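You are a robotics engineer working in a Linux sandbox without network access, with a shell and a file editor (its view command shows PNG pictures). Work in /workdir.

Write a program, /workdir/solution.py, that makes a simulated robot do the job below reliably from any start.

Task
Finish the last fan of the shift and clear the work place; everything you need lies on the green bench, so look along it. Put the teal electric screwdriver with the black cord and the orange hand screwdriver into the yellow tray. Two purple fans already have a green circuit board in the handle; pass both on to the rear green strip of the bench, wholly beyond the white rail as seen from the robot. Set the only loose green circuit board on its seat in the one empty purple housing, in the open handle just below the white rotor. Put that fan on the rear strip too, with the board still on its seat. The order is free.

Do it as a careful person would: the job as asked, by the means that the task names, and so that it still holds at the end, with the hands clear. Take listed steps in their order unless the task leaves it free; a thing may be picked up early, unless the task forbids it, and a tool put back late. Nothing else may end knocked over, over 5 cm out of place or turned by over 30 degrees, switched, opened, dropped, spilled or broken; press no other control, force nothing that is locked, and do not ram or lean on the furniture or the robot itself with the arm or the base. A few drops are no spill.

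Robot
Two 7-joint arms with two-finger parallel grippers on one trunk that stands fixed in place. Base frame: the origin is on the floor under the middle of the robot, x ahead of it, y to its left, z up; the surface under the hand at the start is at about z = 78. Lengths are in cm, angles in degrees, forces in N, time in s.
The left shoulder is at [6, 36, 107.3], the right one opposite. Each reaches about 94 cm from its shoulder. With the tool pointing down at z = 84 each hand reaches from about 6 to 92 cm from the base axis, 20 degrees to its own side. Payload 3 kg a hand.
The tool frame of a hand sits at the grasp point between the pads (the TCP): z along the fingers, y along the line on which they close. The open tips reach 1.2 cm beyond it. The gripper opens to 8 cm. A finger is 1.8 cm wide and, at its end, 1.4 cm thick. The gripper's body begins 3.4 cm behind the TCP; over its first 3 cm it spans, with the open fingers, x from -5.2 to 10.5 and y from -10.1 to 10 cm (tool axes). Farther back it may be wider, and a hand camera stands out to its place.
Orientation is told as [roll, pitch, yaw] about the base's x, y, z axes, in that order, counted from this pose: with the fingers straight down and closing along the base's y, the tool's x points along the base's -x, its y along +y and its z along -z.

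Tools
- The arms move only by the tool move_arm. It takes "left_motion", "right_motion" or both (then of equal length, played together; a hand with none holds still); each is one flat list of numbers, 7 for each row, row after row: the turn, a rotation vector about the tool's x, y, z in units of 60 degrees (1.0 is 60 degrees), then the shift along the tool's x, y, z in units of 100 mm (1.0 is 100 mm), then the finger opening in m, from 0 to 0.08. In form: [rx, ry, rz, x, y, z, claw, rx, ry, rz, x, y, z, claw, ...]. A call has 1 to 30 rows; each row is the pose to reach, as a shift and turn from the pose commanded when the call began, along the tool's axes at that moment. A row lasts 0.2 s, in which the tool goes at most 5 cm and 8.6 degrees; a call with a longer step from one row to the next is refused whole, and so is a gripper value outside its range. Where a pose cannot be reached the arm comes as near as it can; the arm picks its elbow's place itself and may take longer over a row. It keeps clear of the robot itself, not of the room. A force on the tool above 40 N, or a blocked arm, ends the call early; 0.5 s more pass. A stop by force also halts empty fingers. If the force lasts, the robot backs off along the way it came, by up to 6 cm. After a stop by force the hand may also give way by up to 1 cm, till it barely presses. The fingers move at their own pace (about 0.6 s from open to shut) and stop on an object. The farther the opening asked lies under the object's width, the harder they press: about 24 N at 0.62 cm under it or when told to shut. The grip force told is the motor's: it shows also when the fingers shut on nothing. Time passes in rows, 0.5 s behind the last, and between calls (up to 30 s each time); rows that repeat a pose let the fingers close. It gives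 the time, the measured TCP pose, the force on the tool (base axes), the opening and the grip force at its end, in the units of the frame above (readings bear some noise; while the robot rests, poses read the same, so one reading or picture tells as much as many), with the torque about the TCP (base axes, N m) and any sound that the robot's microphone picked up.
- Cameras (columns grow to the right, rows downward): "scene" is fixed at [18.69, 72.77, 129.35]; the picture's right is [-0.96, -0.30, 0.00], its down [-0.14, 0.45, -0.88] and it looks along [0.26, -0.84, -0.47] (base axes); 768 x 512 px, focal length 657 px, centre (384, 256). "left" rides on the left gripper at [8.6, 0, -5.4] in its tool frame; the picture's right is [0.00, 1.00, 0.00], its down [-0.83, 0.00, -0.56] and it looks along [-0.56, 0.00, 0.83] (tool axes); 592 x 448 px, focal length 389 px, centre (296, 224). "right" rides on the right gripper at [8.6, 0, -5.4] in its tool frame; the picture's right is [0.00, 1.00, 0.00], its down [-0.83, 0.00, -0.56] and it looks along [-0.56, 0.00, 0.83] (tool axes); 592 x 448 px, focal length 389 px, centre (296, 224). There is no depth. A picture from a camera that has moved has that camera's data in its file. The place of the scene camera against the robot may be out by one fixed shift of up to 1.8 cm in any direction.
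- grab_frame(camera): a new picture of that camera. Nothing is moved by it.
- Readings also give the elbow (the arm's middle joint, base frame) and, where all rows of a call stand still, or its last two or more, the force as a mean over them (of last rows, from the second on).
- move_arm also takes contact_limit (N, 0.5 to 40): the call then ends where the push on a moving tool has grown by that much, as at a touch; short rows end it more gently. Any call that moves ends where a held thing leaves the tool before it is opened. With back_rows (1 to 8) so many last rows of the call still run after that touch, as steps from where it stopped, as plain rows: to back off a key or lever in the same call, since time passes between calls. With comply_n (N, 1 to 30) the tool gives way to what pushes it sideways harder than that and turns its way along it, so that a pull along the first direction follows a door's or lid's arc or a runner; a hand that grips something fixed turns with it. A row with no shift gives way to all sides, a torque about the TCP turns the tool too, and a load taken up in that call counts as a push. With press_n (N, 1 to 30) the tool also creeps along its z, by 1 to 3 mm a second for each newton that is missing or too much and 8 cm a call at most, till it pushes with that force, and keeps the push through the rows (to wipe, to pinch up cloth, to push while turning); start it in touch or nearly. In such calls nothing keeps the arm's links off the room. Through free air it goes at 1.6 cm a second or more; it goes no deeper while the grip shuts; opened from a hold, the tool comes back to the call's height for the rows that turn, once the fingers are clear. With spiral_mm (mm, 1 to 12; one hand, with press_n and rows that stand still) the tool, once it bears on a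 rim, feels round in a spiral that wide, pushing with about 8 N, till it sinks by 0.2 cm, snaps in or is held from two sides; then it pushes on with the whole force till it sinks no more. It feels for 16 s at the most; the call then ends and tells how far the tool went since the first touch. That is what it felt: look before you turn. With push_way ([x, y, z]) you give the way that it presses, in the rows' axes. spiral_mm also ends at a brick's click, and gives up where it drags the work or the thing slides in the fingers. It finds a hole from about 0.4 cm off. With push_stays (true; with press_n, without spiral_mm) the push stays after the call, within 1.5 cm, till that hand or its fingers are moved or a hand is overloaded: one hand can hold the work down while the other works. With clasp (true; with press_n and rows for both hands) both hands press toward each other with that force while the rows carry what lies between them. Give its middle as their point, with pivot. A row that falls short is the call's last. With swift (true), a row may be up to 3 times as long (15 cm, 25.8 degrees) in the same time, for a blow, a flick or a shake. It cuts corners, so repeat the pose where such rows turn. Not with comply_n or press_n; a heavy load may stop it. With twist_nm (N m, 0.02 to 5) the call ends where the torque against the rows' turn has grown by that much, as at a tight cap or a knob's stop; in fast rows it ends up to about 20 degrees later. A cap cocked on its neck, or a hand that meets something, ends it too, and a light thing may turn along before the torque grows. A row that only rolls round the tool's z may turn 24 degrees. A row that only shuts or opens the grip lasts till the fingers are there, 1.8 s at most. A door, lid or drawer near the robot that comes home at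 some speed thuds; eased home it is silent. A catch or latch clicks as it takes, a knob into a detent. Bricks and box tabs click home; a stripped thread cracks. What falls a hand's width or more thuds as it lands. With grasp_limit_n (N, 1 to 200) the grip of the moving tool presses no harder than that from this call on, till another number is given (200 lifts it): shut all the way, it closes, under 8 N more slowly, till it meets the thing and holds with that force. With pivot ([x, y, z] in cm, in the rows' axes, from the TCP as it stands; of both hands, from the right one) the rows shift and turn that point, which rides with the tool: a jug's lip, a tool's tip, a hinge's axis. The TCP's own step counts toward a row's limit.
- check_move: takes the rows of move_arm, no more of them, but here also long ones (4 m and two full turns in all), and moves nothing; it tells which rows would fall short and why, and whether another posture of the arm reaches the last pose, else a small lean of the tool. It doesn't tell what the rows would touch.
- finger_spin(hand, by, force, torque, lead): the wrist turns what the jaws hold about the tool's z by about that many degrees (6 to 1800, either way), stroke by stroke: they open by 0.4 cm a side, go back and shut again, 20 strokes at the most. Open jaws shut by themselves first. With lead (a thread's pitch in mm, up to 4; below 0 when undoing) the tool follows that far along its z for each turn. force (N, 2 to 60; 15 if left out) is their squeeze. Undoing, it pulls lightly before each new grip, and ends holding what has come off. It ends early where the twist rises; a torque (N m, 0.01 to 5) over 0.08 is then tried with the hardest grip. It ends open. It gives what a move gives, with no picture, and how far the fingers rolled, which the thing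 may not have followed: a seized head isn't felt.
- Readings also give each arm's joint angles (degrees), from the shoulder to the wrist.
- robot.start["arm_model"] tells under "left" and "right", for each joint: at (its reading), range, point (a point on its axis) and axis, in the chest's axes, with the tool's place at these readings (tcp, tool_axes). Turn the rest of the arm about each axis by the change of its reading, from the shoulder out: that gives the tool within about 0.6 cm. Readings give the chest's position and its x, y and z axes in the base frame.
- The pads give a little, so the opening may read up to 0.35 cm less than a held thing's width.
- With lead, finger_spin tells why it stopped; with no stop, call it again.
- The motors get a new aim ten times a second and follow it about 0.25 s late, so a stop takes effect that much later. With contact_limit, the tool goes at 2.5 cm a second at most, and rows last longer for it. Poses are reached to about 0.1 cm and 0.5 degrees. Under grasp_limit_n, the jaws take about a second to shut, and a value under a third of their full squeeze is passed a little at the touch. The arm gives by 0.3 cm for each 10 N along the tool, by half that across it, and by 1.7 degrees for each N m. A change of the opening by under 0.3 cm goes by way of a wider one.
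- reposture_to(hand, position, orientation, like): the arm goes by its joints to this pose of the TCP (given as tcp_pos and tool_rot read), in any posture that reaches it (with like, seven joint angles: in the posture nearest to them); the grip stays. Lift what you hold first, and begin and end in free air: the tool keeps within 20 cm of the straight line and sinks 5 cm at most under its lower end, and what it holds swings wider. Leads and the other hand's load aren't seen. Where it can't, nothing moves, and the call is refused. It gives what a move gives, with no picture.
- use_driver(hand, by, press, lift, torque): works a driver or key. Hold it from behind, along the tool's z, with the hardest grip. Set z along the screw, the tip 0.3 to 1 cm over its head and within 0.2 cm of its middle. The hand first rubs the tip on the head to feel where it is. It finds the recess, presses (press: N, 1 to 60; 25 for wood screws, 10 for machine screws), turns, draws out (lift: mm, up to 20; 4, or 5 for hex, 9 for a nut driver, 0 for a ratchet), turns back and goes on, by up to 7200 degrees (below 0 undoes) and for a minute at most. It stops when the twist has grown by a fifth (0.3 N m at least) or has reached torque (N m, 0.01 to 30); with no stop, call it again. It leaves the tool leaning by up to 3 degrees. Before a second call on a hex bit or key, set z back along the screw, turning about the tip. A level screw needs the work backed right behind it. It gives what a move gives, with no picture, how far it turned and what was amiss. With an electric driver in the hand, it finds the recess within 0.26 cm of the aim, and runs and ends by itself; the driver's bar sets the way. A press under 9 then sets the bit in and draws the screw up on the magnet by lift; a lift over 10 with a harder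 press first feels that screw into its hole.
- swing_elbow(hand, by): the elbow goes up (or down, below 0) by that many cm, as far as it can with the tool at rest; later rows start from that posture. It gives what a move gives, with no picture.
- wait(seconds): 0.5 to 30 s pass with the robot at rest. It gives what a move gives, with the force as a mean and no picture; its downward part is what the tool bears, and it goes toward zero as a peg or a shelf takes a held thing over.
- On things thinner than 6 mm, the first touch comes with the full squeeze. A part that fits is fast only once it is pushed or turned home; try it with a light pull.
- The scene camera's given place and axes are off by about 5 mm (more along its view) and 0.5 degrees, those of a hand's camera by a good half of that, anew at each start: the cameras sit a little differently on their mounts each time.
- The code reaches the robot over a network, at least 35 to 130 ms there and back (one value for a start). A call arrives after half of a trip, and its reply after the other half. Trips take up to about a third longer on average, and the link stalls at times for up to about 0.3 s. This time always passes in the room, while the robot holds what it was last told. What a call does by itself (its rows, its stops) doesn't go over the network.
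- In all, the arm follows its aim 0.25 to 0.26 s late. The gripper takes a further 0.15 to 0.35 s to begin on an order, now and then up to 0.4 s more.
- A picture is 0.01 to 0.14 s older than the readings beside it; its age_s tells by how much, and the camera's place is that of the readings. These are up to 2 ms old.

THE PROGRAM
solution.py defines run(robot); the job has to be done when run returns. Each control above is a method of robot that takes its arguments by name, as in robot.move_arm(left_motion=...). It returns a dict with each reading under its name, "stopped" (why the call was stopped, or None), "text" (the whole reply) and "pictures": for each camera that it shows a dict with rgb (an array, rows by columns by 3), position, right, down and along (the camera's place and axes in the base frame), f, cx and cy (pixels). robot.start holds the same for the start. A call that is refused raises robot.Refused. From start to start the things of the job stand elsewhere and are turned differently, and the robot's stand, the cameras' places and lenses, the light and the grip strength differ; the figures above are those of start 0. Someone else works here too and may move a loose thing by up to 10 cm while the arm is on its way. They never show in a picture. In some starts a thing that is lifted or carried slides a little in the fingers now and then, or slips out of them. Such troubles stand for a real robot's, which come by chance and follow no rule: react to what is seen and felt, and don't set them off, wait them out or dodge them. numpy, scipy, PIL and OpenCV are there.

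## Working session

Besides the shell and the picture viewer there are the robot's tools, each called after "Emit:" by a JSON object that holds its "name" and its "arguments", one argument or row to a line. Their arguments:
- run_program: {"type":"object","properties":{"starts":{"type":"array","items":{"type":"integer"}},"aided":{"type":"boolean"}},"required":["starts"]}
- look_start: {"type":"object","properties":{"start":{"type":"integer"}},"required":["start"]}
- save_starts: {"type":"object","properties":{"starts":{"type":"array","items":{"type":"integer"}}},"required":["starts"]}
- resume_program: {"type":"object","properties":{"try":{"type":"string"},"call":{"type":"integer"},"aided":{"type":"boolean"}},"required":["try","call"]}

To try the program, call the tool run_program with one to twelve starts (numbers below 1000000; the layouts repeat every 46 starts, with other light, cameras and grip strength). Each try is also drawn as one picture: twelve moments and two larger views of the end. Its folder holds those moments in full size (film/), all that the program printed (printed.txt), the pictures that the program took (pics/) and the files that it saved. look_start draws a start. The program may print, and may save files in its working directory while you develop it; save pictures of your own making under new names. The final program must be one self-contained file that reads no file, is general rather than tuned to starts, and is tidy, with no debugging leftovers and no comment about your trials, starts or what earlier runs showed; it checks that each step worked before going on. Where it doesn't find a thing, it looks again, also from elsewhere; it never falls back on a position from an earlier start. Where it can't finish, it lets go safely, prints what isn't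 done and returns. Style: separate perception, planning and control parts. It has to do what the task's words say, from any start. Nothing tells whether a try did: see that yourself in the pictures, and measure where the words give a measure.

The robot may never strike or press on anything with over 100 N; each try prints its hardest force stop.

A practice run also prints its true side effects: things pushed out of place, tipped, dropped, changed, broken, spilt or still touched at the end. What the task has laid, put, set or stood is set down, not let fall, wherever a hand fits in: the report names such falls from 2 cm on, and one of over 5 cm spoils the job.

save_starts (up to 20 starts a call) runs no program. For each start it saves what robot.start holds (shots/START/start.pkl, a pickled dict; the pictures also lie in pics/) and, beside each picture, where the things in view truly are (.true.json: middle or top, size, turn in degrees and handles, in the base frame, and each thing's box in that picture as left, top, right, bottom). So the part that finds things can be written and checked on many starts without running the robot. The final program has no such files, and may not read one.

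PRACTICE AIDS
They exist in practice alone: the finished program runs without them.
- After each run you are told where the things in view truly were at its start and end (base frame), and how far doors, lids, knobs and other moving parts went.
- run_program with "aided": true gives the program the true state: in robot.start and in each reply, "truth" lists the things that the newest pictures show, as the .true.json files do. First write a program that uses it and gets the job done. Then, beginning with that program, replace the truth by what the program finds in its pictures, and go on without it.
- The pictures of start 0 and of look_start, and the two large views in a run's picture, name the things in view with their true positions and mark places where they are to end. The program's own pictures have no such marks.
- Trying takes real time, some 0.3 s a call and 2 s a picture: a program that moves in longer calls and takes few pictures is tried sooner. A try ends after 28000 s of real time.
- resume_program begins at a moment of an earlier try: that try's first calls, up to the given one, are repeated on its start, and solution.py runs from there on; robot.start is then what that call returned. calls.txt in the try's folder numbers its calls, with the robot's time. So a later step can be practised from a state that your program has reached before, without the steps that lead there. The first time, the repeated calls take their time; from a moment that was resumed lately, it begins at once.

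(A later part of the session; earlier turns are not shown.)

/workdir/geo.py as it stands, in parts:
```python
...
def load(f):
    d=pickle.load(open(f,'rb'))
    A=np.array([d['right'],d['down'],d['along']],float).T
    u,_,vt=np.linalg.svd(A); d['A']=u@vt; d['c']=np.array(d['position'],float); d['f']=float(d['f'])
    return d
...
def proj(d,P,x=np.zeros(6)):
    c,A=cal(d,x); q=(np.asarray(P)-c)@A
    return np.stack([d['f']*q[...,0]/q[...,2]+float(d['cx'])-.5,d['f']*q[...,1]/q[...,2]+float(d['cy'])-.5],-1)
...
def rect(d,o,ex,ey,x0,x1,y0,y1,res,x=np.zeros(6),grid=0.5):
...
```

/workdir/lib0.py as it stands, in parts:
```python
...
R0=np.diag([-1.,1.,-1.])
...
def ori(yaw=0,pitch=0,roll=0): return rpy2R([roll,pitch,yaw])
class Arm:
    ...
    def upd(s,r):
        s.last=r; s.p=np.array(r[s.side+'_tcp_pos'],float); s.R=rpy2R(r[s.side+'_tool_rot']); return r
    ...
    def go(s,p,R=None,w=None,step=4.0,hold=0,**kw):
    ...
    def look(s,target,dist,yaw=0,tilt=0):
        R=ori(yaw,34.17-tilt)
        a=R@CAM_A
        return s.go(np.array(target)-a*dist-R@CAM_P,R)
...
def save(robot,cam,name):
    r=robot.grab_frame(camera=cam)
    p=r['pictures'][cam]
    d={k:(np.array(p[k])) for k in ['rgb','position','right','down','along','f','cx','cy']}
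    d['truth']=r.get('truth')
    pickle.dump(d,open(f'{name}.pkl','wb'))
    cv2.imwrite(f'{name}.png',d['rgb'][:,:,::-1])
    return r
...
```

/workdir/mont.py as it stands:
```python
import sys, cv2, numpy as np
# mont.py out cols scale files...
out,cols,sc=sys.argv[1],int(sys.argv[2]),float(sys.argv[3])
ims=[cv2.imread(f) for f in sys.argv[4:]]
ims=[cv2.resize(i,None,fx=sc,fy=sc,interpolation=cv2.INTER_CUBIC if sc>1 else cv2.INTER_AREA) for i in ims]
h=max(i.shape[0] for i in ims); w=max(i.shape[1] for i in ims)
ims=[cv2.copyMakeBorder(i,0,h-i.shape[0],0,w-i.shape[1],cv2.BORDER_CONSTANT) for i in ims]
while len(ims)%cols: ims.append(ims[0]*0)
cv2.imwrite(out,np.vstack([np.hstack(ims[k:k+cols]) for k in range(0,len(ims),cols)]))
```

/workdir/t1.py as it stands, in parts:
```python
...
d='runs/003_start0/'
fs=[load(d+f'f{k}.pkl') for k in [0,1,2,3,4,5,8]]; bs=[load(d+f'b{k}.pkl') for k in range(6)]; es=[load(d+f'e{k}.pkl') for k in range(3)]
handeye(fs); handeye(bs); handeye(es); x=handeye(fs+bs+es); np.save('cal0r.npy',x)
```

View /workdir/v/a.png

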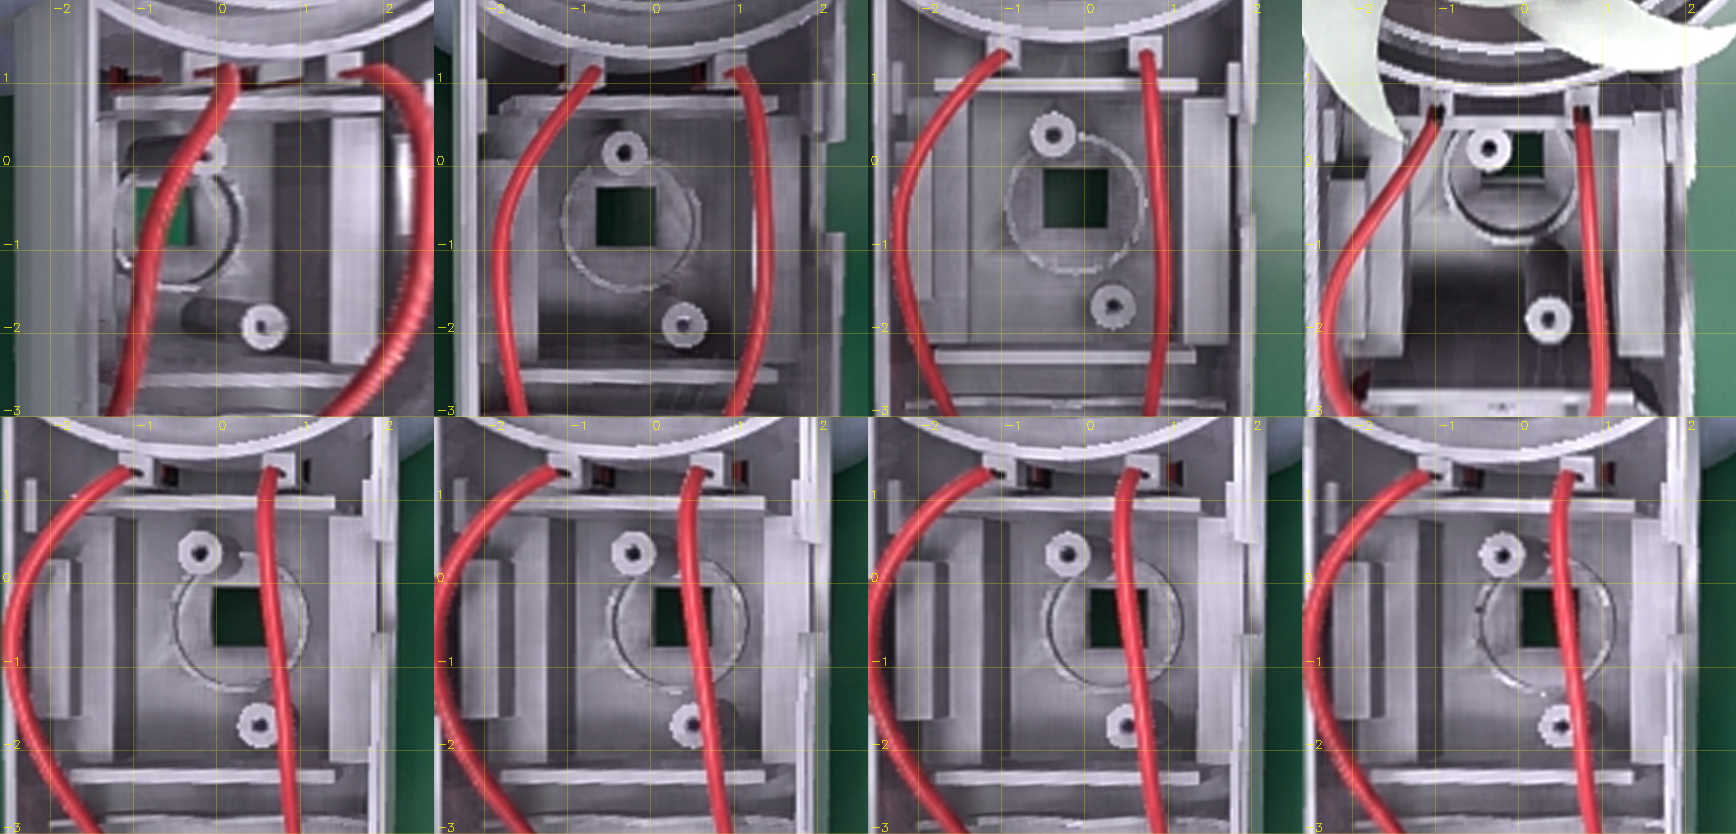

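```bash
cd /workdir; cat > t3.py <<'E'
from geo import *
from scipy import ndimage as ni
d='runs/003_start0/'
th=np.radians(56); ex=np.array([np.cos(th),np.sin(th),0]); ey=np.array([-np.sin(th),np.cos(th),0]); o=np.array([36.5,-0.1,80.8])
def hole(D,o,ex,ey,g,R=0.35,res=0.01):
    im=rect(D,o,ex,ey,g[0]-R-.3,g[0]+R+.3,g[1]-R-.3,g[1]+R+.3,res,grid=0).astype(float).mean(2)
    s=ni.gaussian_filter(im,13)-ni.gaussian_filter(im,5)
    s=s[30:-30,30:-30]; v,u=np.unravel_index(s.argmax(),s.shape)
    P=o+(g[0]-R+(u+.5)*res)*ex+(g[1]+R-(v+.5)*res)*ey
    return proj(D,P)
obs=[]
for n in [d+f'f{k}.pkl' for k in [0,1,2,3,4,5,6,8]]+['runs/002_start0/'+k+'.pkl' for k in ['fan_top','fan_t40','fan_t40b']]:
    D=load(n)
    for j,g in enumerate([(-0.3,0.25),(0.45,-1.8)]):
        obs.append((D,j,hole(D,o,ex,ey,g,0.28),n))
def res(p,obs=obs):
    return np.concatenate([proj(D,p[6+3*j:9+3*j],p[:6])-uv for D,j,uv,n in obs]+[p[:3]/.3*.3,p[3:6]/.005*.3])
p=np.r_[np.zeros(6),o-0.3*ex+.25*ey,o+.45*ex-1.8*ey]
r=least_squares(res,p,loss='cauchy',f_scale=.5); p=r.x
print(p[:3],np.degrees(p[3:6]),[( (p[6+3*j:9+3*j]-o)@np.array([ex,ey,[0,0,1]]).T).round(3) for j in (0,1)])
for ob,e in zip(obs,res(p)[:-6].reshape(-1,2)): print(ob[3],ob[1],e.round(2))
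np.save('cal0r.npy',p[:6])
E
python3 t3.py
```

```text
[ 0.08577927  0.12276509 -0.05546704] [-0.10082861  0.10656862 -0.01451556] [array([-0.247,  0.23 ,  0.234]), array([ 0.459, -1.801,  0.236])]
runs/003_start0/f0.pkl 0 [ 0.5  -1.12]
runs/003_start0/f0.pkl 1 [-0.05 -0.41]
runs/003_start0/f1.pkl 0 [-0.72 -0.19]
runs/003_start0/f1.pkl 1 [-0.25 -0.08]
runs/003_start0/f2.pkl 0 [ 0.3  -0.43]
runs/003_start0/f2.pkl 1 [ 0.15 -0.22]
runs/003_start0/f3.pkl 0 [-0.18  0.35]
runs/003_start0/f3.pkl 1 [-0.17  0.11]
runs/003_start0/f4.pkl 0 [ 0.11 -0.37]
runs/003_start0/f4.pkl 1 [-0.05 -0.16]
runs/003_start0/f5.pkl 0 [ 0.13 -0.05]
runs/003_start0/f5.pkl 1 [0.23 0.18]
runs/003_start0/f6.pkl 0 [-0.17  0.21]
runs/003_start0/f6.pkl 1 [-0.39  0.45]
runs/003_start0/f8.pkl 0 [-0.47  0.2 ]
runs/003_start0/f8.pkl 1 [-0.47 -0.05]
runs/002_start0/fan_top.pkl 0 [0.49 0.44]
runs/002_start0/fan_top.pkl 1 [0.35 0.94]
runs/002_start0/fan_t40.pkl 0 [ 0.02 -0.02]
runs/002_start0/fan_t40.pkl 1 [ 0.28 -0.04]
runs/002_start0/fan_t40b.pkl 0 [0.02 0.03]
runs/002_start0/fan_t40b.pkl 1 [-0.01  0.08]
```

```bash
cd /workdir; cat > t4.py <<'E'
from geo import *
from scipy import ndimage as ni
d='runs/003_start0/'
x=np.load('cal0r.npy')
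th=np.radians(56); ex=np.array([np.cos(th),np.sin(th),0]); ey=np.array([-np.sin(th),np.cos(th),0]); o=np.array([36.5,-0.1,78])
Ds=[load(n) for n in [d+f'f{k}.pkl' for k in [0,1,2,3,4,6]]+['runs/002_start0/'+k+'.pkl' for k in ['fan_top','fan_t40b']]]
zs=np.arange(1.8,5.2,0.04)
def sweep(x0,x1,y0,y1,res,sig):
    S=[]
    for z in zs:
        N=[]
        for D in Ds:
            g=rect(D,o+[0,0,z],ex,ey,x0,x1,y0,y1,res,x,grid=0).astype(np.float32).mean(2)
            g=cv2.GaussianBlur(g,(0,0),1)-cv2.GaussianBlur(g,(0,0),4); g/=np.sqrt(cv2.GaussianBlur(g*g,(0,0),sig)+9); N.append(g)
        N=np.array(N); S.append(cv2.GaussianBlur(N.mean(0)**2,(0,0),sig))
    return np.array(S)
x0,x1,y0,y1,res=-4.2,4.2,-8.8,8.8,0.025
S=sweep(x0,x1,y0,y1,res,3)
def at(n,X,Y):
    s=S[:,int((y1-Y)/res),int((X-x0)/res)]; print(n,X,Y,'z %.2f s %.2f'%(zs[s.argmax()],s.max()))
for a in [('post',-.25,.23),('post',.46,-1.8),('ribH',0.3,0.85),('ribH',-1.3,0.85),('ribT',0,-2.35),('ribT',-1,-2.35),('anch',-0.85,1.3),('anch',.9,1.3),('rim',0,1.45),('wallR',2.05,-3),('wallR',2.05,-1.5),('wallL',-2.05,-3),('wallL',-2.05,-6),('notch',2.05,-0.2),('ledgeR',1.5,-2.2),('ledgeR',1.35,-1),('ledgeL',-1.3,-1),('stopL',-1.6,-0.8),('stopL',-1.7,-1.7),('stopL',-1.7,0.15),('leadR',1.0,-1),('leadR',1.0,0),('leadR',1.0,-2),('leadR',.95,-3),('leadL',-1.85,-1),('leadL',-1.6,0),('leadL',-1.6,-2),('plug',.8,-4.6),('end',0,-8.3),('hub',0,3.6),('sq',0,-.2)]: at(*a)
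Z=zs[S.argmax(0)]; im=cv2.applyColorMap(((Z-1.8)/3.4*255).astype(np.uint8),cv2.COLORMAP_TURBO); im=(im*np.clip((S.max(0)[...,None]-.2)/.3,0,1)).astype(np.uint8)
im=cv2.resize(im,None,fx=2,fy=2)
a=rect(Ds[6],o+[0,0,3.4],ex,ey,x0,x1,y0,y1,res/2,x,grid=1); b=rect(Ds[1],o+[0,0,3.4],ex,ey,x0,x1,y0,y1,res/2,x,grid=1)
cv2.imwrite('v/a.png',np.hstack([im[:a.shape[0]],a,b]))
E
python3 t4.py
```

```text
post -0.25 0.23 z 3.04 s 1.02
post 0.46 -1.8 z 3.04 s 1.03
ribH 0.3 0.85 z 3.36 s 0.95
ribH -1.3 0.85 z 3.32 s 0.45
ribT 0 -2.35 z 3.32 s 1.02
ribT -1 -2.35 z 3.32 s 1.00
anch -0.85 1.3 z 3.52 s 0.48
anch 0.9 1.3 z 3.52 s 0.77
rim 0 1.45 z 3.08 s 0.75
wallR 2.05 -3 z 3.60 s 0.60
wallR 2.05 -1.5 z 3.60 s 0.65
wallL -2.05 -3 z 3.64 s 0.53
wallL -2.05 -6 z 3.68 s 0.54
notch 2.05 -0.2 z 3.16 s 0.77
ledgeR 1.5 -2.2 z 3.04 s 0.46
ledgeR 1.35 -1 z 3.04 s 0.66
ledgeL -1.3 -1 z 3.00 s 0.56
stopL -1.6 -0.8 z 3.36 s 0.38
stopL -1.7 -1.7 z 3.28 s 0.37
stopL -1.7 0.15 z 3.12 s 0.32
leadR 1.0 -1 z 4.04 s 0.44
leadR 1.0 0 z 4.20 s 0.34
leadR 1.0 -2 z 3.76 s 0.29
leadR 0.95 -3 z 3.12 s 0.32
leadL -1.85 -1 z 3.36 s 0.31
leadL -1.6 0 z 3.44 s 0.25
leadL -1.6 -2 z 2.72 s 0.36
plug 0.8 -4.6 z 2.92 s 0.68
end 0 -8.3 z 3.16 s 0.47
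hub 0 3.6 z 4.80 s 0.28
sq 0 -0.2 z 2.68 s 0.58
```

View /workdir/v/a.png

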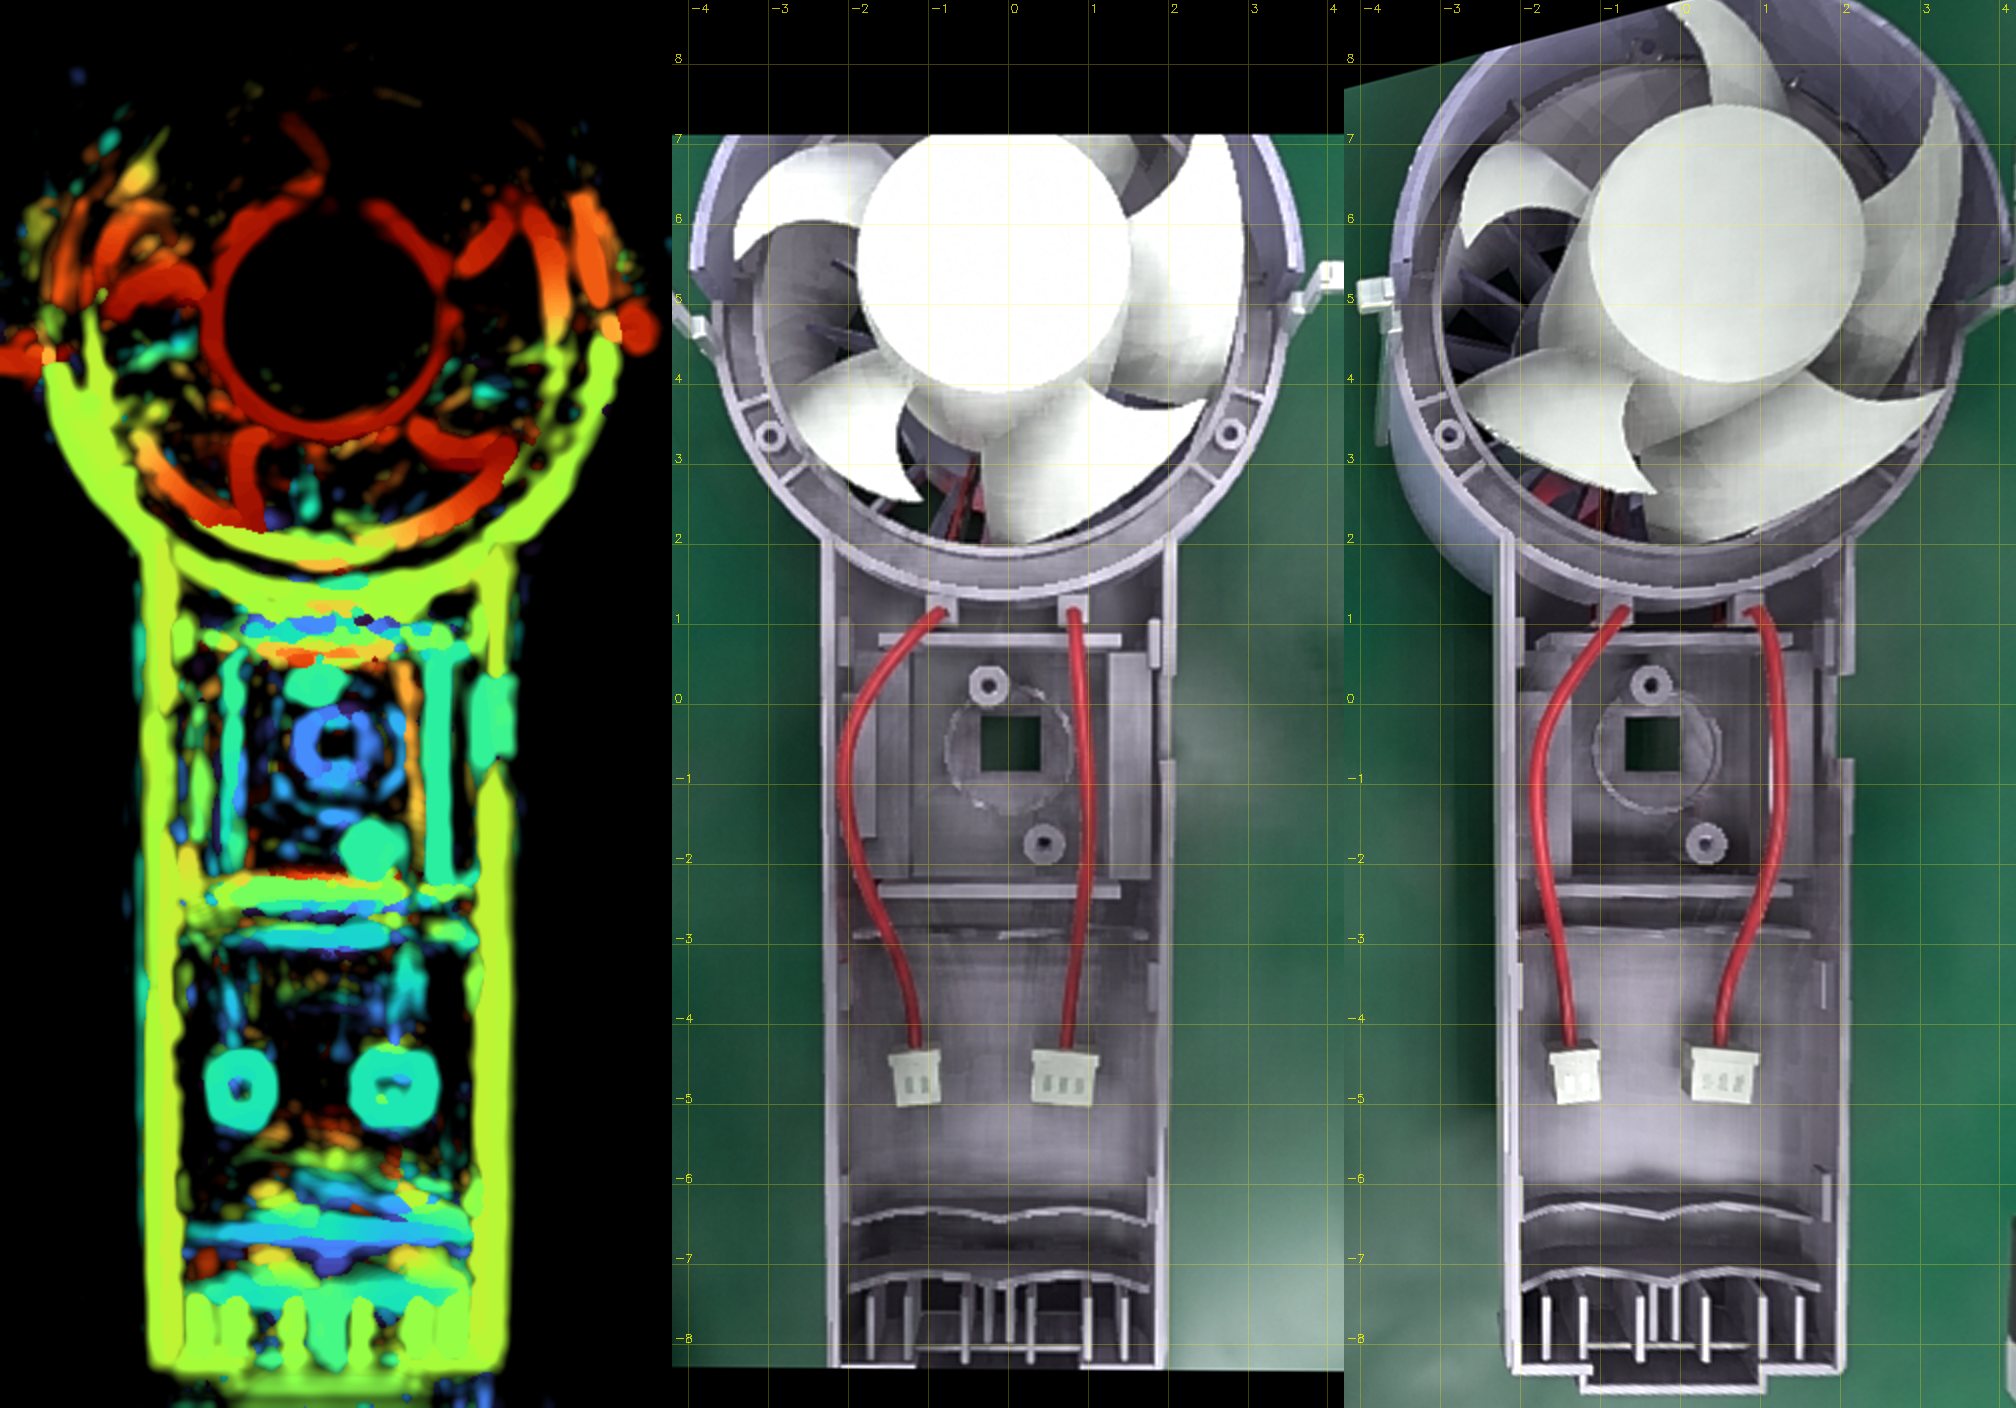

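```bash
cd /workdir; cat > t5.py <<'E'
from geo import *
from scipy import ndimage as ni
d='runs/003_start0/'
x=np.load('cal0r.npy')
Ds=[load(n) for n in [d+f'b{k}.pkl' for k in range(6)]+['runs/002_start0/'+k+'.pkl' for k in ['board_top','board_t40','board_t40b']]]
th=np.radians(-155); ex=np.array([np.cos(th),np.sin(th),0]); ey=np.array([-np.sin(th),np.cos(th),0]); o=np.array([56.3,-17.8,78])
zs=np.arange(-.2,1.4,0.02)
def sweep(x0,x1,y0,y1,res,sig):
    S=[]
    for z in zs:
        N=[]
        for D in Ds:
            g=rect(D,o+[0,0,z],ex,ey,x0,x1,y0,y1,res,x,grid=0).astype(np.float32).mean(2)
            g=cv2.GaussianBlur(g,(0,0),1)-cv2.GaussianBlur(g,(0,0),5); g/=np.sqrt(cv2.GaussianBlur(g*g,(0,0),sig)+9); N.append(g)
        N=np.array(N); S.append(cv2.GaussianBlur(N.mean(0)**2,(0,0),sig))
    return np.array(S)
x0,x1,y0,y1,res=-2.2,2.2,-2,2,0.02
S=sweep(x0,x1,y0,y1,res,3)
Z=zs[S.argmax(0)]; im=cv2.applyColorMap(((Z+.2)/1.6*255).astype(np.uint8),cv2.COLORMAP_TURBO); im=(im*np.clip((S.max(0)[...,None]-.2)/.3,0,1)).astype(np.uint8)
im=cv2.resize(im,None,fx=3,fy=3,interpolation=cv2.INTER_NEAREST)
for Y in np.arange(-1.5,1.6,.3):
    for X in np.arange(-1.8,1.9,.3):
        i,j=int((y1-Y)/res),int((X-x0)/res)
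        if S[:,i,j].max()>.4: cv2.putText(im,'%.2f'%Z[i,j],(j*3-15,i*3+4),0,.4,(255,255,255),1)
ims=[rect(D,o+[0,0,.35],ex,ey,x0,x1,y0,y1,res/3,x,grid=.5)[:600,:660] for D in [Ds[0],Ds[1],Ds[2],Ds[3],Ds[5]]]
cv2.imwrite('v/a.png',np.vstack([np.hstack([im]+ims[:2]),np.hstack(ims[2:])]))
E
python3 t5.py
```

```text
(no output)
```

View /workdir/v/a.png

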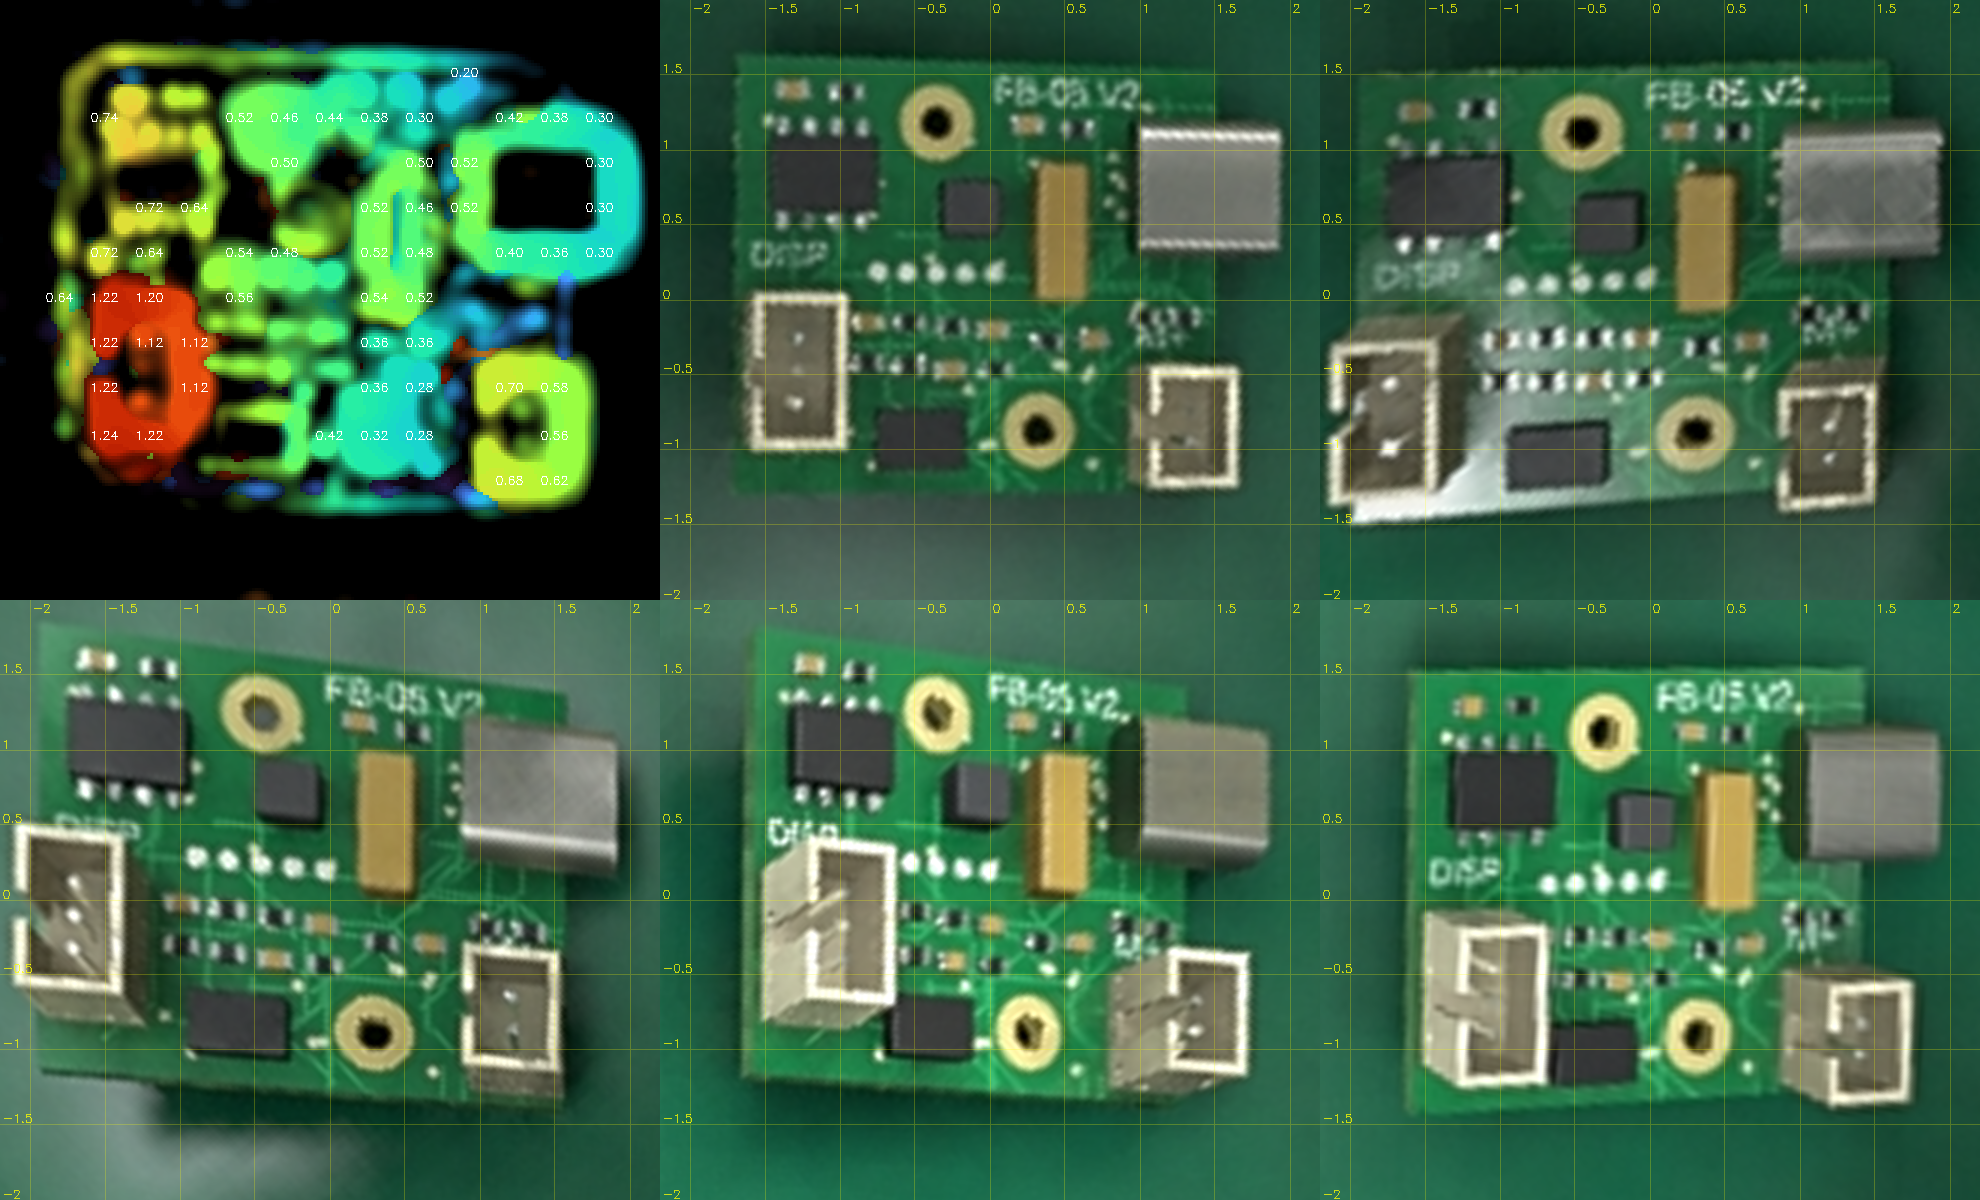

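```bash
cd /workdir; cat >> lib0.py <<'E'
def settle(A,p,R,tol=0.03,n=3):
    for k in range(n):
        r=A.upd(A.robot.wait(seconds=0.5))
        e=np.linalg.norm(A.p-p); a=Rot.from_matrix(A.R.T@R).magnitude()*57.3
        print('   settled',A.p,'err %.3f ang %.2f'%(e,a))
        if e<tol and a<0.3: break
        A.go(p,R)
def frame(yaw,pitch=0): return Rot.from_euler('ZY',[yaw,pitch],degrees=True).as_matrix()
def show(r,*names):
    for o in r['truth']:
        if any(n in o['name'] for n in names): print('      T',o['name'],o.get('centre',o.get('top')),o.get('yaw'),o.get('tilt'),o.get('foot_top_z'),o.get('corners',''))
def turn(A,p,yaw0,yaw1,pitch=0):
    n=int(np.ceil(abs(yaw1-yaw0)/150)); p0=A.p.copy()
    for k in range(1,n+1): A.go(p0+(np.array(p)-p0)*k/n,ori(yaw0+(yaw1-yaw0)*k/n,pitch))
E
cat > body.py <<'E'
def run(robot):
    L=Arm(robot,'left'); A=Arm(robot,'right')
    L.go([45,40,110],ori(0))
    # board frame: plate top centre
    B=frame(-155.5,12); ob=np.array([56.3,-17.8,78])+frame(-155)@np.array([-0.1,0.12,0.42])
    Rt=frame(180)@R0     # tool in board frame
    g=np.array([-0.85,-0.6,0.25+1.2])
    R=B@Rt; p=ob+B@g
    A.go(p-R[:,2]*6,R,0.022); settle(A,p-R[:,2]*6,R); save(robot,'right','pre')
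    A.go(p-R[:,2]*1.5,R); settle(A,p-R[:,2]*1.5,R)
    A.go(p,R,step=0.5,contact_limit=4); settle(A,p,R,n=2); save(robot,'right','at')
    A.go(A.p,A.R,0.0,hold=5,grasp_limit_n=10); r=save(robot,'right','shut'); show(r,'circuit')
    A.go(A.p+[0,0,3],A.R,step=1); r=save(robot,'right','up'); show(r,'circuit')
    A.go(A.p+[0,0,8],ori(24.5))
    F=frame(56.3); of=np.array([36.5,-0.1,78])+frame(56)@np.array([0.06,-0.76,3.14])
    p=of+F@g; R=F@Rt
    turn(A,p+[0,0,8],24.5,236.3)
    A.go(p+[0,0,2.5],R); settle(A,p+[0,0,2.5],R); r=save(robot,'right','over'); show(r,'circuit','current','lead','plug')
    tip=of
    L.look(of+[0,0,10],24,-70,50)
    L.look(of,24,-70,55); save(robot,'left','l0')
    for k,h in enumerate([1.2,0.8,0.5,0.25,0.0]):
        A.go(p+[0,0,h],R,step=0.2,contact_limit=3,hold=2); r=save(robot,'right',f'd{k}'); show(r,'circuit','current fan h'); 
    save(robot,'left','l1')
    A.go(A.p,A.R,0.018,hold=4); r=save(robot,'right','open'); show(r,'circuit','current fan h')
    A.go(A.p+[0,0,5],A.R,step=1); r=save(robot,'right','done'); show(r,'circuit','current','lead','plug')
    save(robot,'left','l2')
E
cat lib0.py body.py > solution.py
```

```text
(no output)
```

Emit:
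{"name": "run_program", "arguments": {
  "starts": [0],
  "aided": true
}}

```text
start 0: the program ran to its end; ended at 61 s after 56 calls; force stops 0; side effects: board tipped; picture: runs/004_start0/film.png
truly, at the start (base frame, cm): electric screwdriver middle [29.7, -26.0, 79.9], turned 7.0 degrees; yellow tray middle [50.8, -39.7, 80.0], turned -91.0 degrees; hand screwdriver middle [47.1, 21.3, 79.5], turned -76.0 degrees; right finished fan housing middle [63.0, 18.7, 81.3], turned -93.0 degrees; rear bench strip top [84.0, 1.0, 78.0], turned -90.0 degrees; left finished fan housing middle [63.0, 28.0, 81.3], turned -96.0 degrees; circuit board middle [56.3, -17.8, 78.4], turned -155.0 degrees; current fan board seat top [37.2, -0.2, 80.8], turned 56.0 degrees; current fan housing middle [36.5, -0.1, 80.5], turned 56.0 degrees; display lead middle [61.3, 18.0, 82.4]; motor lead middle [62.2, 20.5, 82.6]; wide display plug middle [58.3, 18.7, 81.6], turned 57.0 degrees; fitted circuit board middle [62.3, 18.5, 82.1], turned -93.0 degrees; narrow motor plug middle [60.6, 21.5, 81.5], turned -93.0 degrees; display lead middle [62.0, 26.2, 82.6]; wide display plug middle [60.3, 25.6, 81.5], turned -96.0 degrees
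truly, at the end (base frame, cm): electric screwdriver middle [29.7, -26.0, 79.9], turned 7.0 degrees; yellow tray middle [50.8, -39.7, 80.0], turned -91.0 degrees; hand screwdriver middle [47.1, 21.3, 79.5], turned -76.0 degrees; right finished fan housing middle [63.0, 18.7, 81.3], turned -93.0 degrees; rear bench strip top [84.0, 1.0, 78.0], turned -90.0 degrees; left finished fan housing middle [63.0, 28.0, 81.3], turned -96.0 degrees; circuit board middle [37.8, -1.8, 81.8], turned 41.0 degrees; current fan board seat top [36.7, -0.3, 80.8], turned 41.0 degrees; current fan housing middle [36.1, 0.0, 80.5], turned 41.0 degrees; display lead middle [38.1, -0.3, 81.5]; motor lead middle [35.8, -2.0, 81.3]; wide display plug middle [39.9, -2.7, 80.9], turned -48.0 degrees; narrow motor plug middle [38.1, -4.2, 80.8], turned -120.0 degrees; current fan rotor middle [32.9, 3.7, 82.0], turned to 2.4 degrees (shut 0.0, open 360.0); rusty screw middle [37.2, -12.5, 80.1], turned -18.0 degrees; screw middle [37.8, -12.6, 80.1], turned -86.0 degrees
truly, parts that move: torque ring turns from 0 (shut) to 180 (open) degrees: 45 at the start, 45 to 45 on the way, 45 at the end; screwdriver bit turns from 0 (shut) to 360 (open) degrees: -0 at the start, -0 to -0 on the way, -0 at the end; start lever turns from 0 (shut) to 8 (open) degrees: -0 at the start, -0 to -0 on the way, -0 at the end; current fan rotor turns from 0 (shut) to 360 (open) degrees: -0 at the start, -0 to 2.9 on the way, 2.4 at the end
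 80.5] 56.0 0 [78.0, 83.0] 
right go [37.19 -1.52 83.39] -> [37.1  -1.4  83.34] [0.2, 0.0, -123.8] F [-0.6, -0.4, -0.4] w 0.74 9.9 q [16.9, 15.2, 28.4, 143.5, -18.3, 24.1, -175.0] stop None t 51.8 real 4.6
      T circuit board [37.8, -0.8, 82.0] 57.0 16 [81.0, 83.0] 
      T current fan housing [36.6, -0.1, 80.5] 56.0 1 [77.8, 83.1] 
right go [37.19 -1.52 83.09] -> [37.18 -1.6  83.17] [-0.5, 0.0, -123.8] F [1.1, -0.1, 0.9] w 0.74 10.4 q [16.1, 15.5, 28.9, 143.6, -17.3, 23.9, -176.2] stop None t 53.4 real 4.7
      T circuit board [37.8, -1.0, 81.8] 57.0 16 [80.8, 82.8] 
      T current fan housing [36.6, -0.2, 80.4] 56.0 4 [77.3, 83.5] 
right go [37.19 -1.52 82.84] -> [37.21 -1.44 83.  ] [-0.5, -0.1, -123.8] F [0.1, 0.1, 0.3] w 0.0 0.1 q [16.4, 15.9, 28.6, 143.3, -17.8, 23.8, -175.8] stop stopped in row 3 (right hand): the held thing left the tool; the commanded pose is now the measured one t 54.8 real 4.1
      T circuit board [38.0, -1.1, 81.4] 55.0 12 [80.5, 82.3] 
      T current fan housing [36.7, -0.3, 80.3] 55.0 6 [76.9, 83.7] 
right go [37.19 -1.52 82.59] -> [37.26 -1.56 82.59] [0.2, 0.0, -123.8] F [0.8, -0.6, 1.0] w 0.0 19.0 q [17.5, 16.5, 27.3, 143.3, -19.9, 23.2, -174.1] stop None t 56.5 real 4.9
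      T circuit board [38.2, -1.4, 81.0] 54.0 10 [80.2, 81.7] 
      T current fan housing [36.8, -0.4, 80.2] 53.0 10 [76.2, 84.2] 
right go [37.26 -1.56 82.59] -> [37.18 -1.6  82.49] [0.2, 0.0, -123.8] F [0.4, -1.0, 1.1] w 1.8 0.1 q [17.5, 16.5, 27.2, 143.4, -20.0, 23.1, -173.9] stop None t 58.9 real 5.2
      T circuit board [38.0, -2.0, 81.0] 35.0 27 [79.9, 82.0] 
      T current fan housing [36.2, -0.4, 80.2] 39.0 10 [76.2, 84.2] 
right go [37.18 -1.6  87.49] -> [37.14 -1.57 87.47] [0.2, 0.0, -123.8] F [0.6, 0.1, -0.6] w 1.8 0.1 q [13.2, 7.9, 33.5, 144.3, -9.4, 29.4, -181.5] stop None t 60.7 real 4.3
      T circuit board [37.8, -1.8, 81.8] 41.0 38 [80.3, 83.2] 
      T current fan board seat [36.7, -0.3, 80.8] 41.0 None None 
      T current fan housing [36.1, 0.0, 80.5] 41.0 0 [78.0, 83.0] 
      T display lead [38.1, -0.3, 81.5] None None None [[39.8, -2.5, 81.0], [36.0, 1.5, 81.8], [36.0, 1.5, 81.8], [39.8, -2.5, 81.0]]
      T motor lead [35.8, -2.0, 81.3] None None None [[37.9, -4.1, 80.8], [34.8, 0.4, 81.7], [34.6, -0.3, 81.6], [37.9, -4.1, 80.8]]
      T wide display plug [39.9, -2.7, 80.9] -49.0 69 [80.5, 81.3] 
      T narrow motor plug [38.1, -4.2, 80.8] -121.0 90 [80.4, 81.1] 
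      T current fan rotor [32.9, 3.7, 82.0] None None None
```

```bash
cd /workdir; d=runs/004_start0; cut -c1-190 $d/printed.txt | head -48; python3 mont.py v/a.png 3 1 $d/{at,shut,up,over,d0,d1,d2,l0,l1}.png
```

```text
left go [ 45  40 110] -> [ 44.96  40.02 109.95] [0.0, 0.0, 0.0] F [-0.1, 0.0, 1.0] w 8.0 0.0 q [3.1, -29.2, -8.0, 143.1, -4.3, 65.8, -2.2] stop None t 2.6 real 1.8
right go [ 55.54 -17.62  85.88] -> [ 55.5  -17.5   85.94] [0.1, -12.1, 24.5] F [0.1, 0.9, 0.1] w 2.17 0.0 q [13.1, 15.3, 6.7, 139.8, -2.6, 13.0, -2.7] stop None t 4.2 real 1.4
   settled [ 55.51 -17.54  85.93] err 0.095 ang 0.24
right go [ 55.54 -17.62  85.88] -> [ 55.56 -17.64  85.92] [0.1, -12.1, 24.4] F [-0.2, 1.0, -0.2] w 2.17 0.1 q [12.9, 15.3, 6.8, 139.9, -2.5, 12.9, -2.8] stop None t 6.2 real 1.6
   settled [ 55.56 -17.64  85.93] err 0.055 ang 0.24
right go [ 55.54 -17.62  85.88] -> [ 55.45 -17.65  85.93] [-0.3, -11.6, 24.5] F [1.1, 0.0, -0.1] w 2.17 0.1 q [13.7, 15.1, 5.9, 139.8, -3.5, 13.6, -1.8] stop None t 8.2 real 0.6
   settled [ 55.45 -17.64  85.94] err 0.108 ang 0.50
right go [ 55.54 -17.62  85.88] -> [ 55.6  -17.58  85.76] [0.1, -12.1, 24.9] F [0.4, 0.4, 0.3] w 2.17 0.0 q [12.7, 15.5, 7.0, 139.8, -2.4, 12.7, -3.4] stop None t 10.2 real 0.9
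right go [ 56.39 -17.23  81.48] -> [ 56.37 -17.21  81.41] [0.2, -11.9, 24.3] F [0.7, 1.3, -0.1] w 2.17 0.1 q [14.7, 23.3, 4.8, 136.8, -4.2, 8.2, -1.4] stop None t 11.4 real 0.9
   settled [ 56.38 -17.24  81.43] err 0.054 ang 0.20
right go [ 56.39 -17.23  81.48] -> [ 56.38 -17.24  81.42] [0.1, -12.0, 24.3] F [0.1, -0.1, -0.2] w 2.17 0.1 q [14.7, 23.2, 4.8, 136.8, -4.2, 8.2, -1.4] stop None t 13.4 real 0.6
   settled [ 56.38 -17.24  81.43] err 0.054 ang 0.20
right go [ 56.39 -17.23  81.48] -> [ 56.48 -17.25  81.57] [-0.2, -12.0, 24.7] F [-0.3, 0.5, 0.1] w 2.17 0.2 q [15.2, 23.1, 4.3, 136.7, -4.6, 8.4, -1.2] stop None t 15.3 real 1.0
   settled [ 56.45 -17.24  81.57] err 0.106 ang 0.27
right go [ 56.39 -17.23  81.48] -> [ 56.37 -17.26  81.45] [-0.2, -11.9, 24.7] F [0.1, 1.0, 0.4] w 2.17 0.0 q [15.2, 23.1, 4.3, 136.9, -4.6, 8.2, -1.2] stop None t 17.3 real 1.5
right go [ 56.67 -17.1   80.02] -> [ 56.76 -17.15  79.99] [0.3, -12.0, 24.0] F [0.2, -0.7, 1.8] w 2.15 0.1 q [14.9, 25.9, 4.5, 135.6, -4.3, 6.8, -1.1] stop None t 18.7 real 1.7
   settled [ 56.73 -17.14  79.99] err 0.072 ang 0.46
right go [ 56.67 -17.1   80.02] -> [ 56.63 -17.06  80.03] [-0.3, -12.3, 24.8] F [-0.3, -0.9, 2.1] w 2.15 0.2 q [16.2, 25.7, 3.3, 135.9, -5.1, 6.2, -0.7] stop None t 20.7 real 1.3
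   settled [ 56.65 -17.05  80.04] err 0.062 ang 0.51
right go [ 56.67 -17.1   80.02] -> [ 56.68 -17.09  80.05] [0.3, -12.0, 24.6] F [-0.5, 0.0, 0.1] w 2.17 0.0 q [14.6, 25.7, 4.8, 135.7, -4.5, 6.8, -1.6] stop None t 22.7 real 1.5
right go [ 56.68 -17.09  80.05] -> [ 56.68 -17.12  80.04] [0.2, -12.0, 24.6] F [-0.4, -0.1, 0.1] w 0.74 10.7 q [14.8, 25.8, 4.6, 135.7, -4.6, 6.8, -1.4] stop None t 25.7 real 3.9
      T circuit board [56.1, -17.1, 78.6] -155.0 6 [77.9, 79.2] 
right go [ 56.68 -17.12  83.04] -> [ 56.69 -17.15  83.05] [0.2, -12.0, 24.6] F [-0.2, 0.2, 0.3] w 0.74 10.4 q [13.7, 21.0, 5.8, 136.8, -3.8, 10.4, -2.0] stop None t 27.1 real 2.3
      T circuit board [56.1, -17.2, 81.5] -155.0 6 [80.9, 82.2] 
right go [ 56.69 -17.15  91.05] -> [ 56.51 -17.2   90.99] [0.0, 0.1, 24.6] F [0.3, 0.6, -1.0] w 0.74 10.2 q [13.3, 12.1, 7.1, 129.2, -2.4, 38.9, -2.5] stop None t 28.3 real 1.9
right go [46.85 -9.36 90.79] -> [47.02 -9.21 90.82] [0.0, -0.1, 130.1] F [0.0, 0.2, 0.3] w 0.74 10.5 q [10.8, 5.8, 22.1, 139.1, -3.6, 35.6, -94.4] stop None t 31.9 real 6.2
right go [37.19 -1.52 90.59] -> [37.28 -1.5  90.59] [-0.1, -0.3, -123.6] F [0.4, 0.0, 0.0] w 0.74 10.4 q [13.6, 2.8, 33.9, 143.5, -2.7, 34.4, -186.6] stop None t 35.6 real 6.3
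right go [37.19 -1.52 85.09] -> [37.22 -1.5  85.09] [0.2, 0.0, -123.7] F [-0.1, -0.4, -0.2] w 0.74 10.5 q [15.4, 12.2, 30.5, 143.9, -14.4, 26.3, -178.0] stop None t 36.6 real 2.5
   settled [37.24 -1.52 85.11] err 0.053 ang 0.25
right go [37.19 -1.52 85.09] -> [37.16 -1.55 85.12] [0.2, 0.1, -123.8] F [-0.3, -0.5, -0.7] w 0.74 10.9 q [15.3, 12.0, 30.6, 144.1, -14.3, 26.1, -178.0] stop None t 38.6 real 1.4
   settled [37.15 -1.55 85.12] err 0.062 ang 0.22
right go [37.19 -1.52 85.09] -> [37.12 -1.47 85.14] [-0.2, 0.4, -123.3] F [1.2, 0.0, -0.3] w 0.74 10.8 q [15.0, 12.0, 30.9, 144.2, -13.6, 25.7, -179.1] stop None t 40.6 real 1.4
   settled [37.12 -1.47 85.14] err 0.098 ang 0.60
right go [37.19 -1.52 85.09] -> [37.25 -1.51 85.03] [-0.1, -0.3, -123.8] F [0.0, 0.5, -0.6] w 0.74 10.5 q [15.2, 12.4, 30.6, 143.7, -14.0, 26.7, -178.4] stop None t 42.6 real 2.1
      T circuit board [37.9, -1.0, 83.7] 57.0 17 [82.7, 84.7] 
      T current fan board seat [37.2, -0.2, 80.8] 56.0 None None 
      T current fan housing [36.5, -0.1, 80.5] 56.0 0 [78.0, 83.0] 
      T motor lead [37.0, -2.1, 81.6] None None None [[39.6, -3.4, 80.8], [35.1, 0.0, 81.7], [35.1, 0.0, 81.7], [39.6, -3.4, 80.8]]
      T display lead [38.4, -0.2, 81.6] None None None [[40.6, -1.8, 80.8], [36.0, 1.3, 81.7], [36.0, 1.3, 81.7], [40.6, -1.8, 80.8]]
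      T narrow motor plug [39.8, -3.6, 80.8] 172.0 90 [80.5, 81.0] 
      T wide display plug [40.8, -2.0, 80.8] 141.0 91 [80.5, 81.0] 
      T current fan rotor [32.5, 2.6, 82.0] None None None 
left go [ 34.21   7.64 103.72] -> [ 34.17   7.57 103.63] [0.1, -15.8, -70.1] F [0.9, -0.1, -0.3] w 8.0 0.1 q [41.6, -30.3, 2.1, 158.3, 12.9, 38.6, -35.7] stop None t 45.4 real 4.5
left go [33.85  8.64 92.92] -> [33.82  8.74 92.99] [0.1, -21.0, -70.2] F [0.0, 1.1, 1.1] w 8.0 0.1 q [55.2, -16.8, -8.6, 167.5, 30.5, 11.3, -52.7] stop None t 47.4 real 3.4
right go [37.19 -1.52 83.79] -> [37.18 -1.61 83.78] [0.2, 0.0, -123.8] F [0.5, -0.4, -1.0] w 0.74 10.6 q [16.3, 14.3, 29.0, 143.9, -17.2, 24.5, -175.9] stop None t 50.0 real 5.8
      T circuit board [37.8, -1.0, 82.5] 57.0 18 [81.4, 83.5] 
      T current fan housing [36.5, -0.1, 80.5] 56.0 0 [78.0, 83.0] 
right go [37.19 -1.52 83.39] -> [37.1  -1.4  83.34] [0.2, 0.0, -123.8] F [-0.6, -0.4, -0.4] w 0.74 9.9 q [16.9, 15.2, 28.4, 143.5, -18.3, 24.1, -175.0] stop None t 51.8 real 4.6
```

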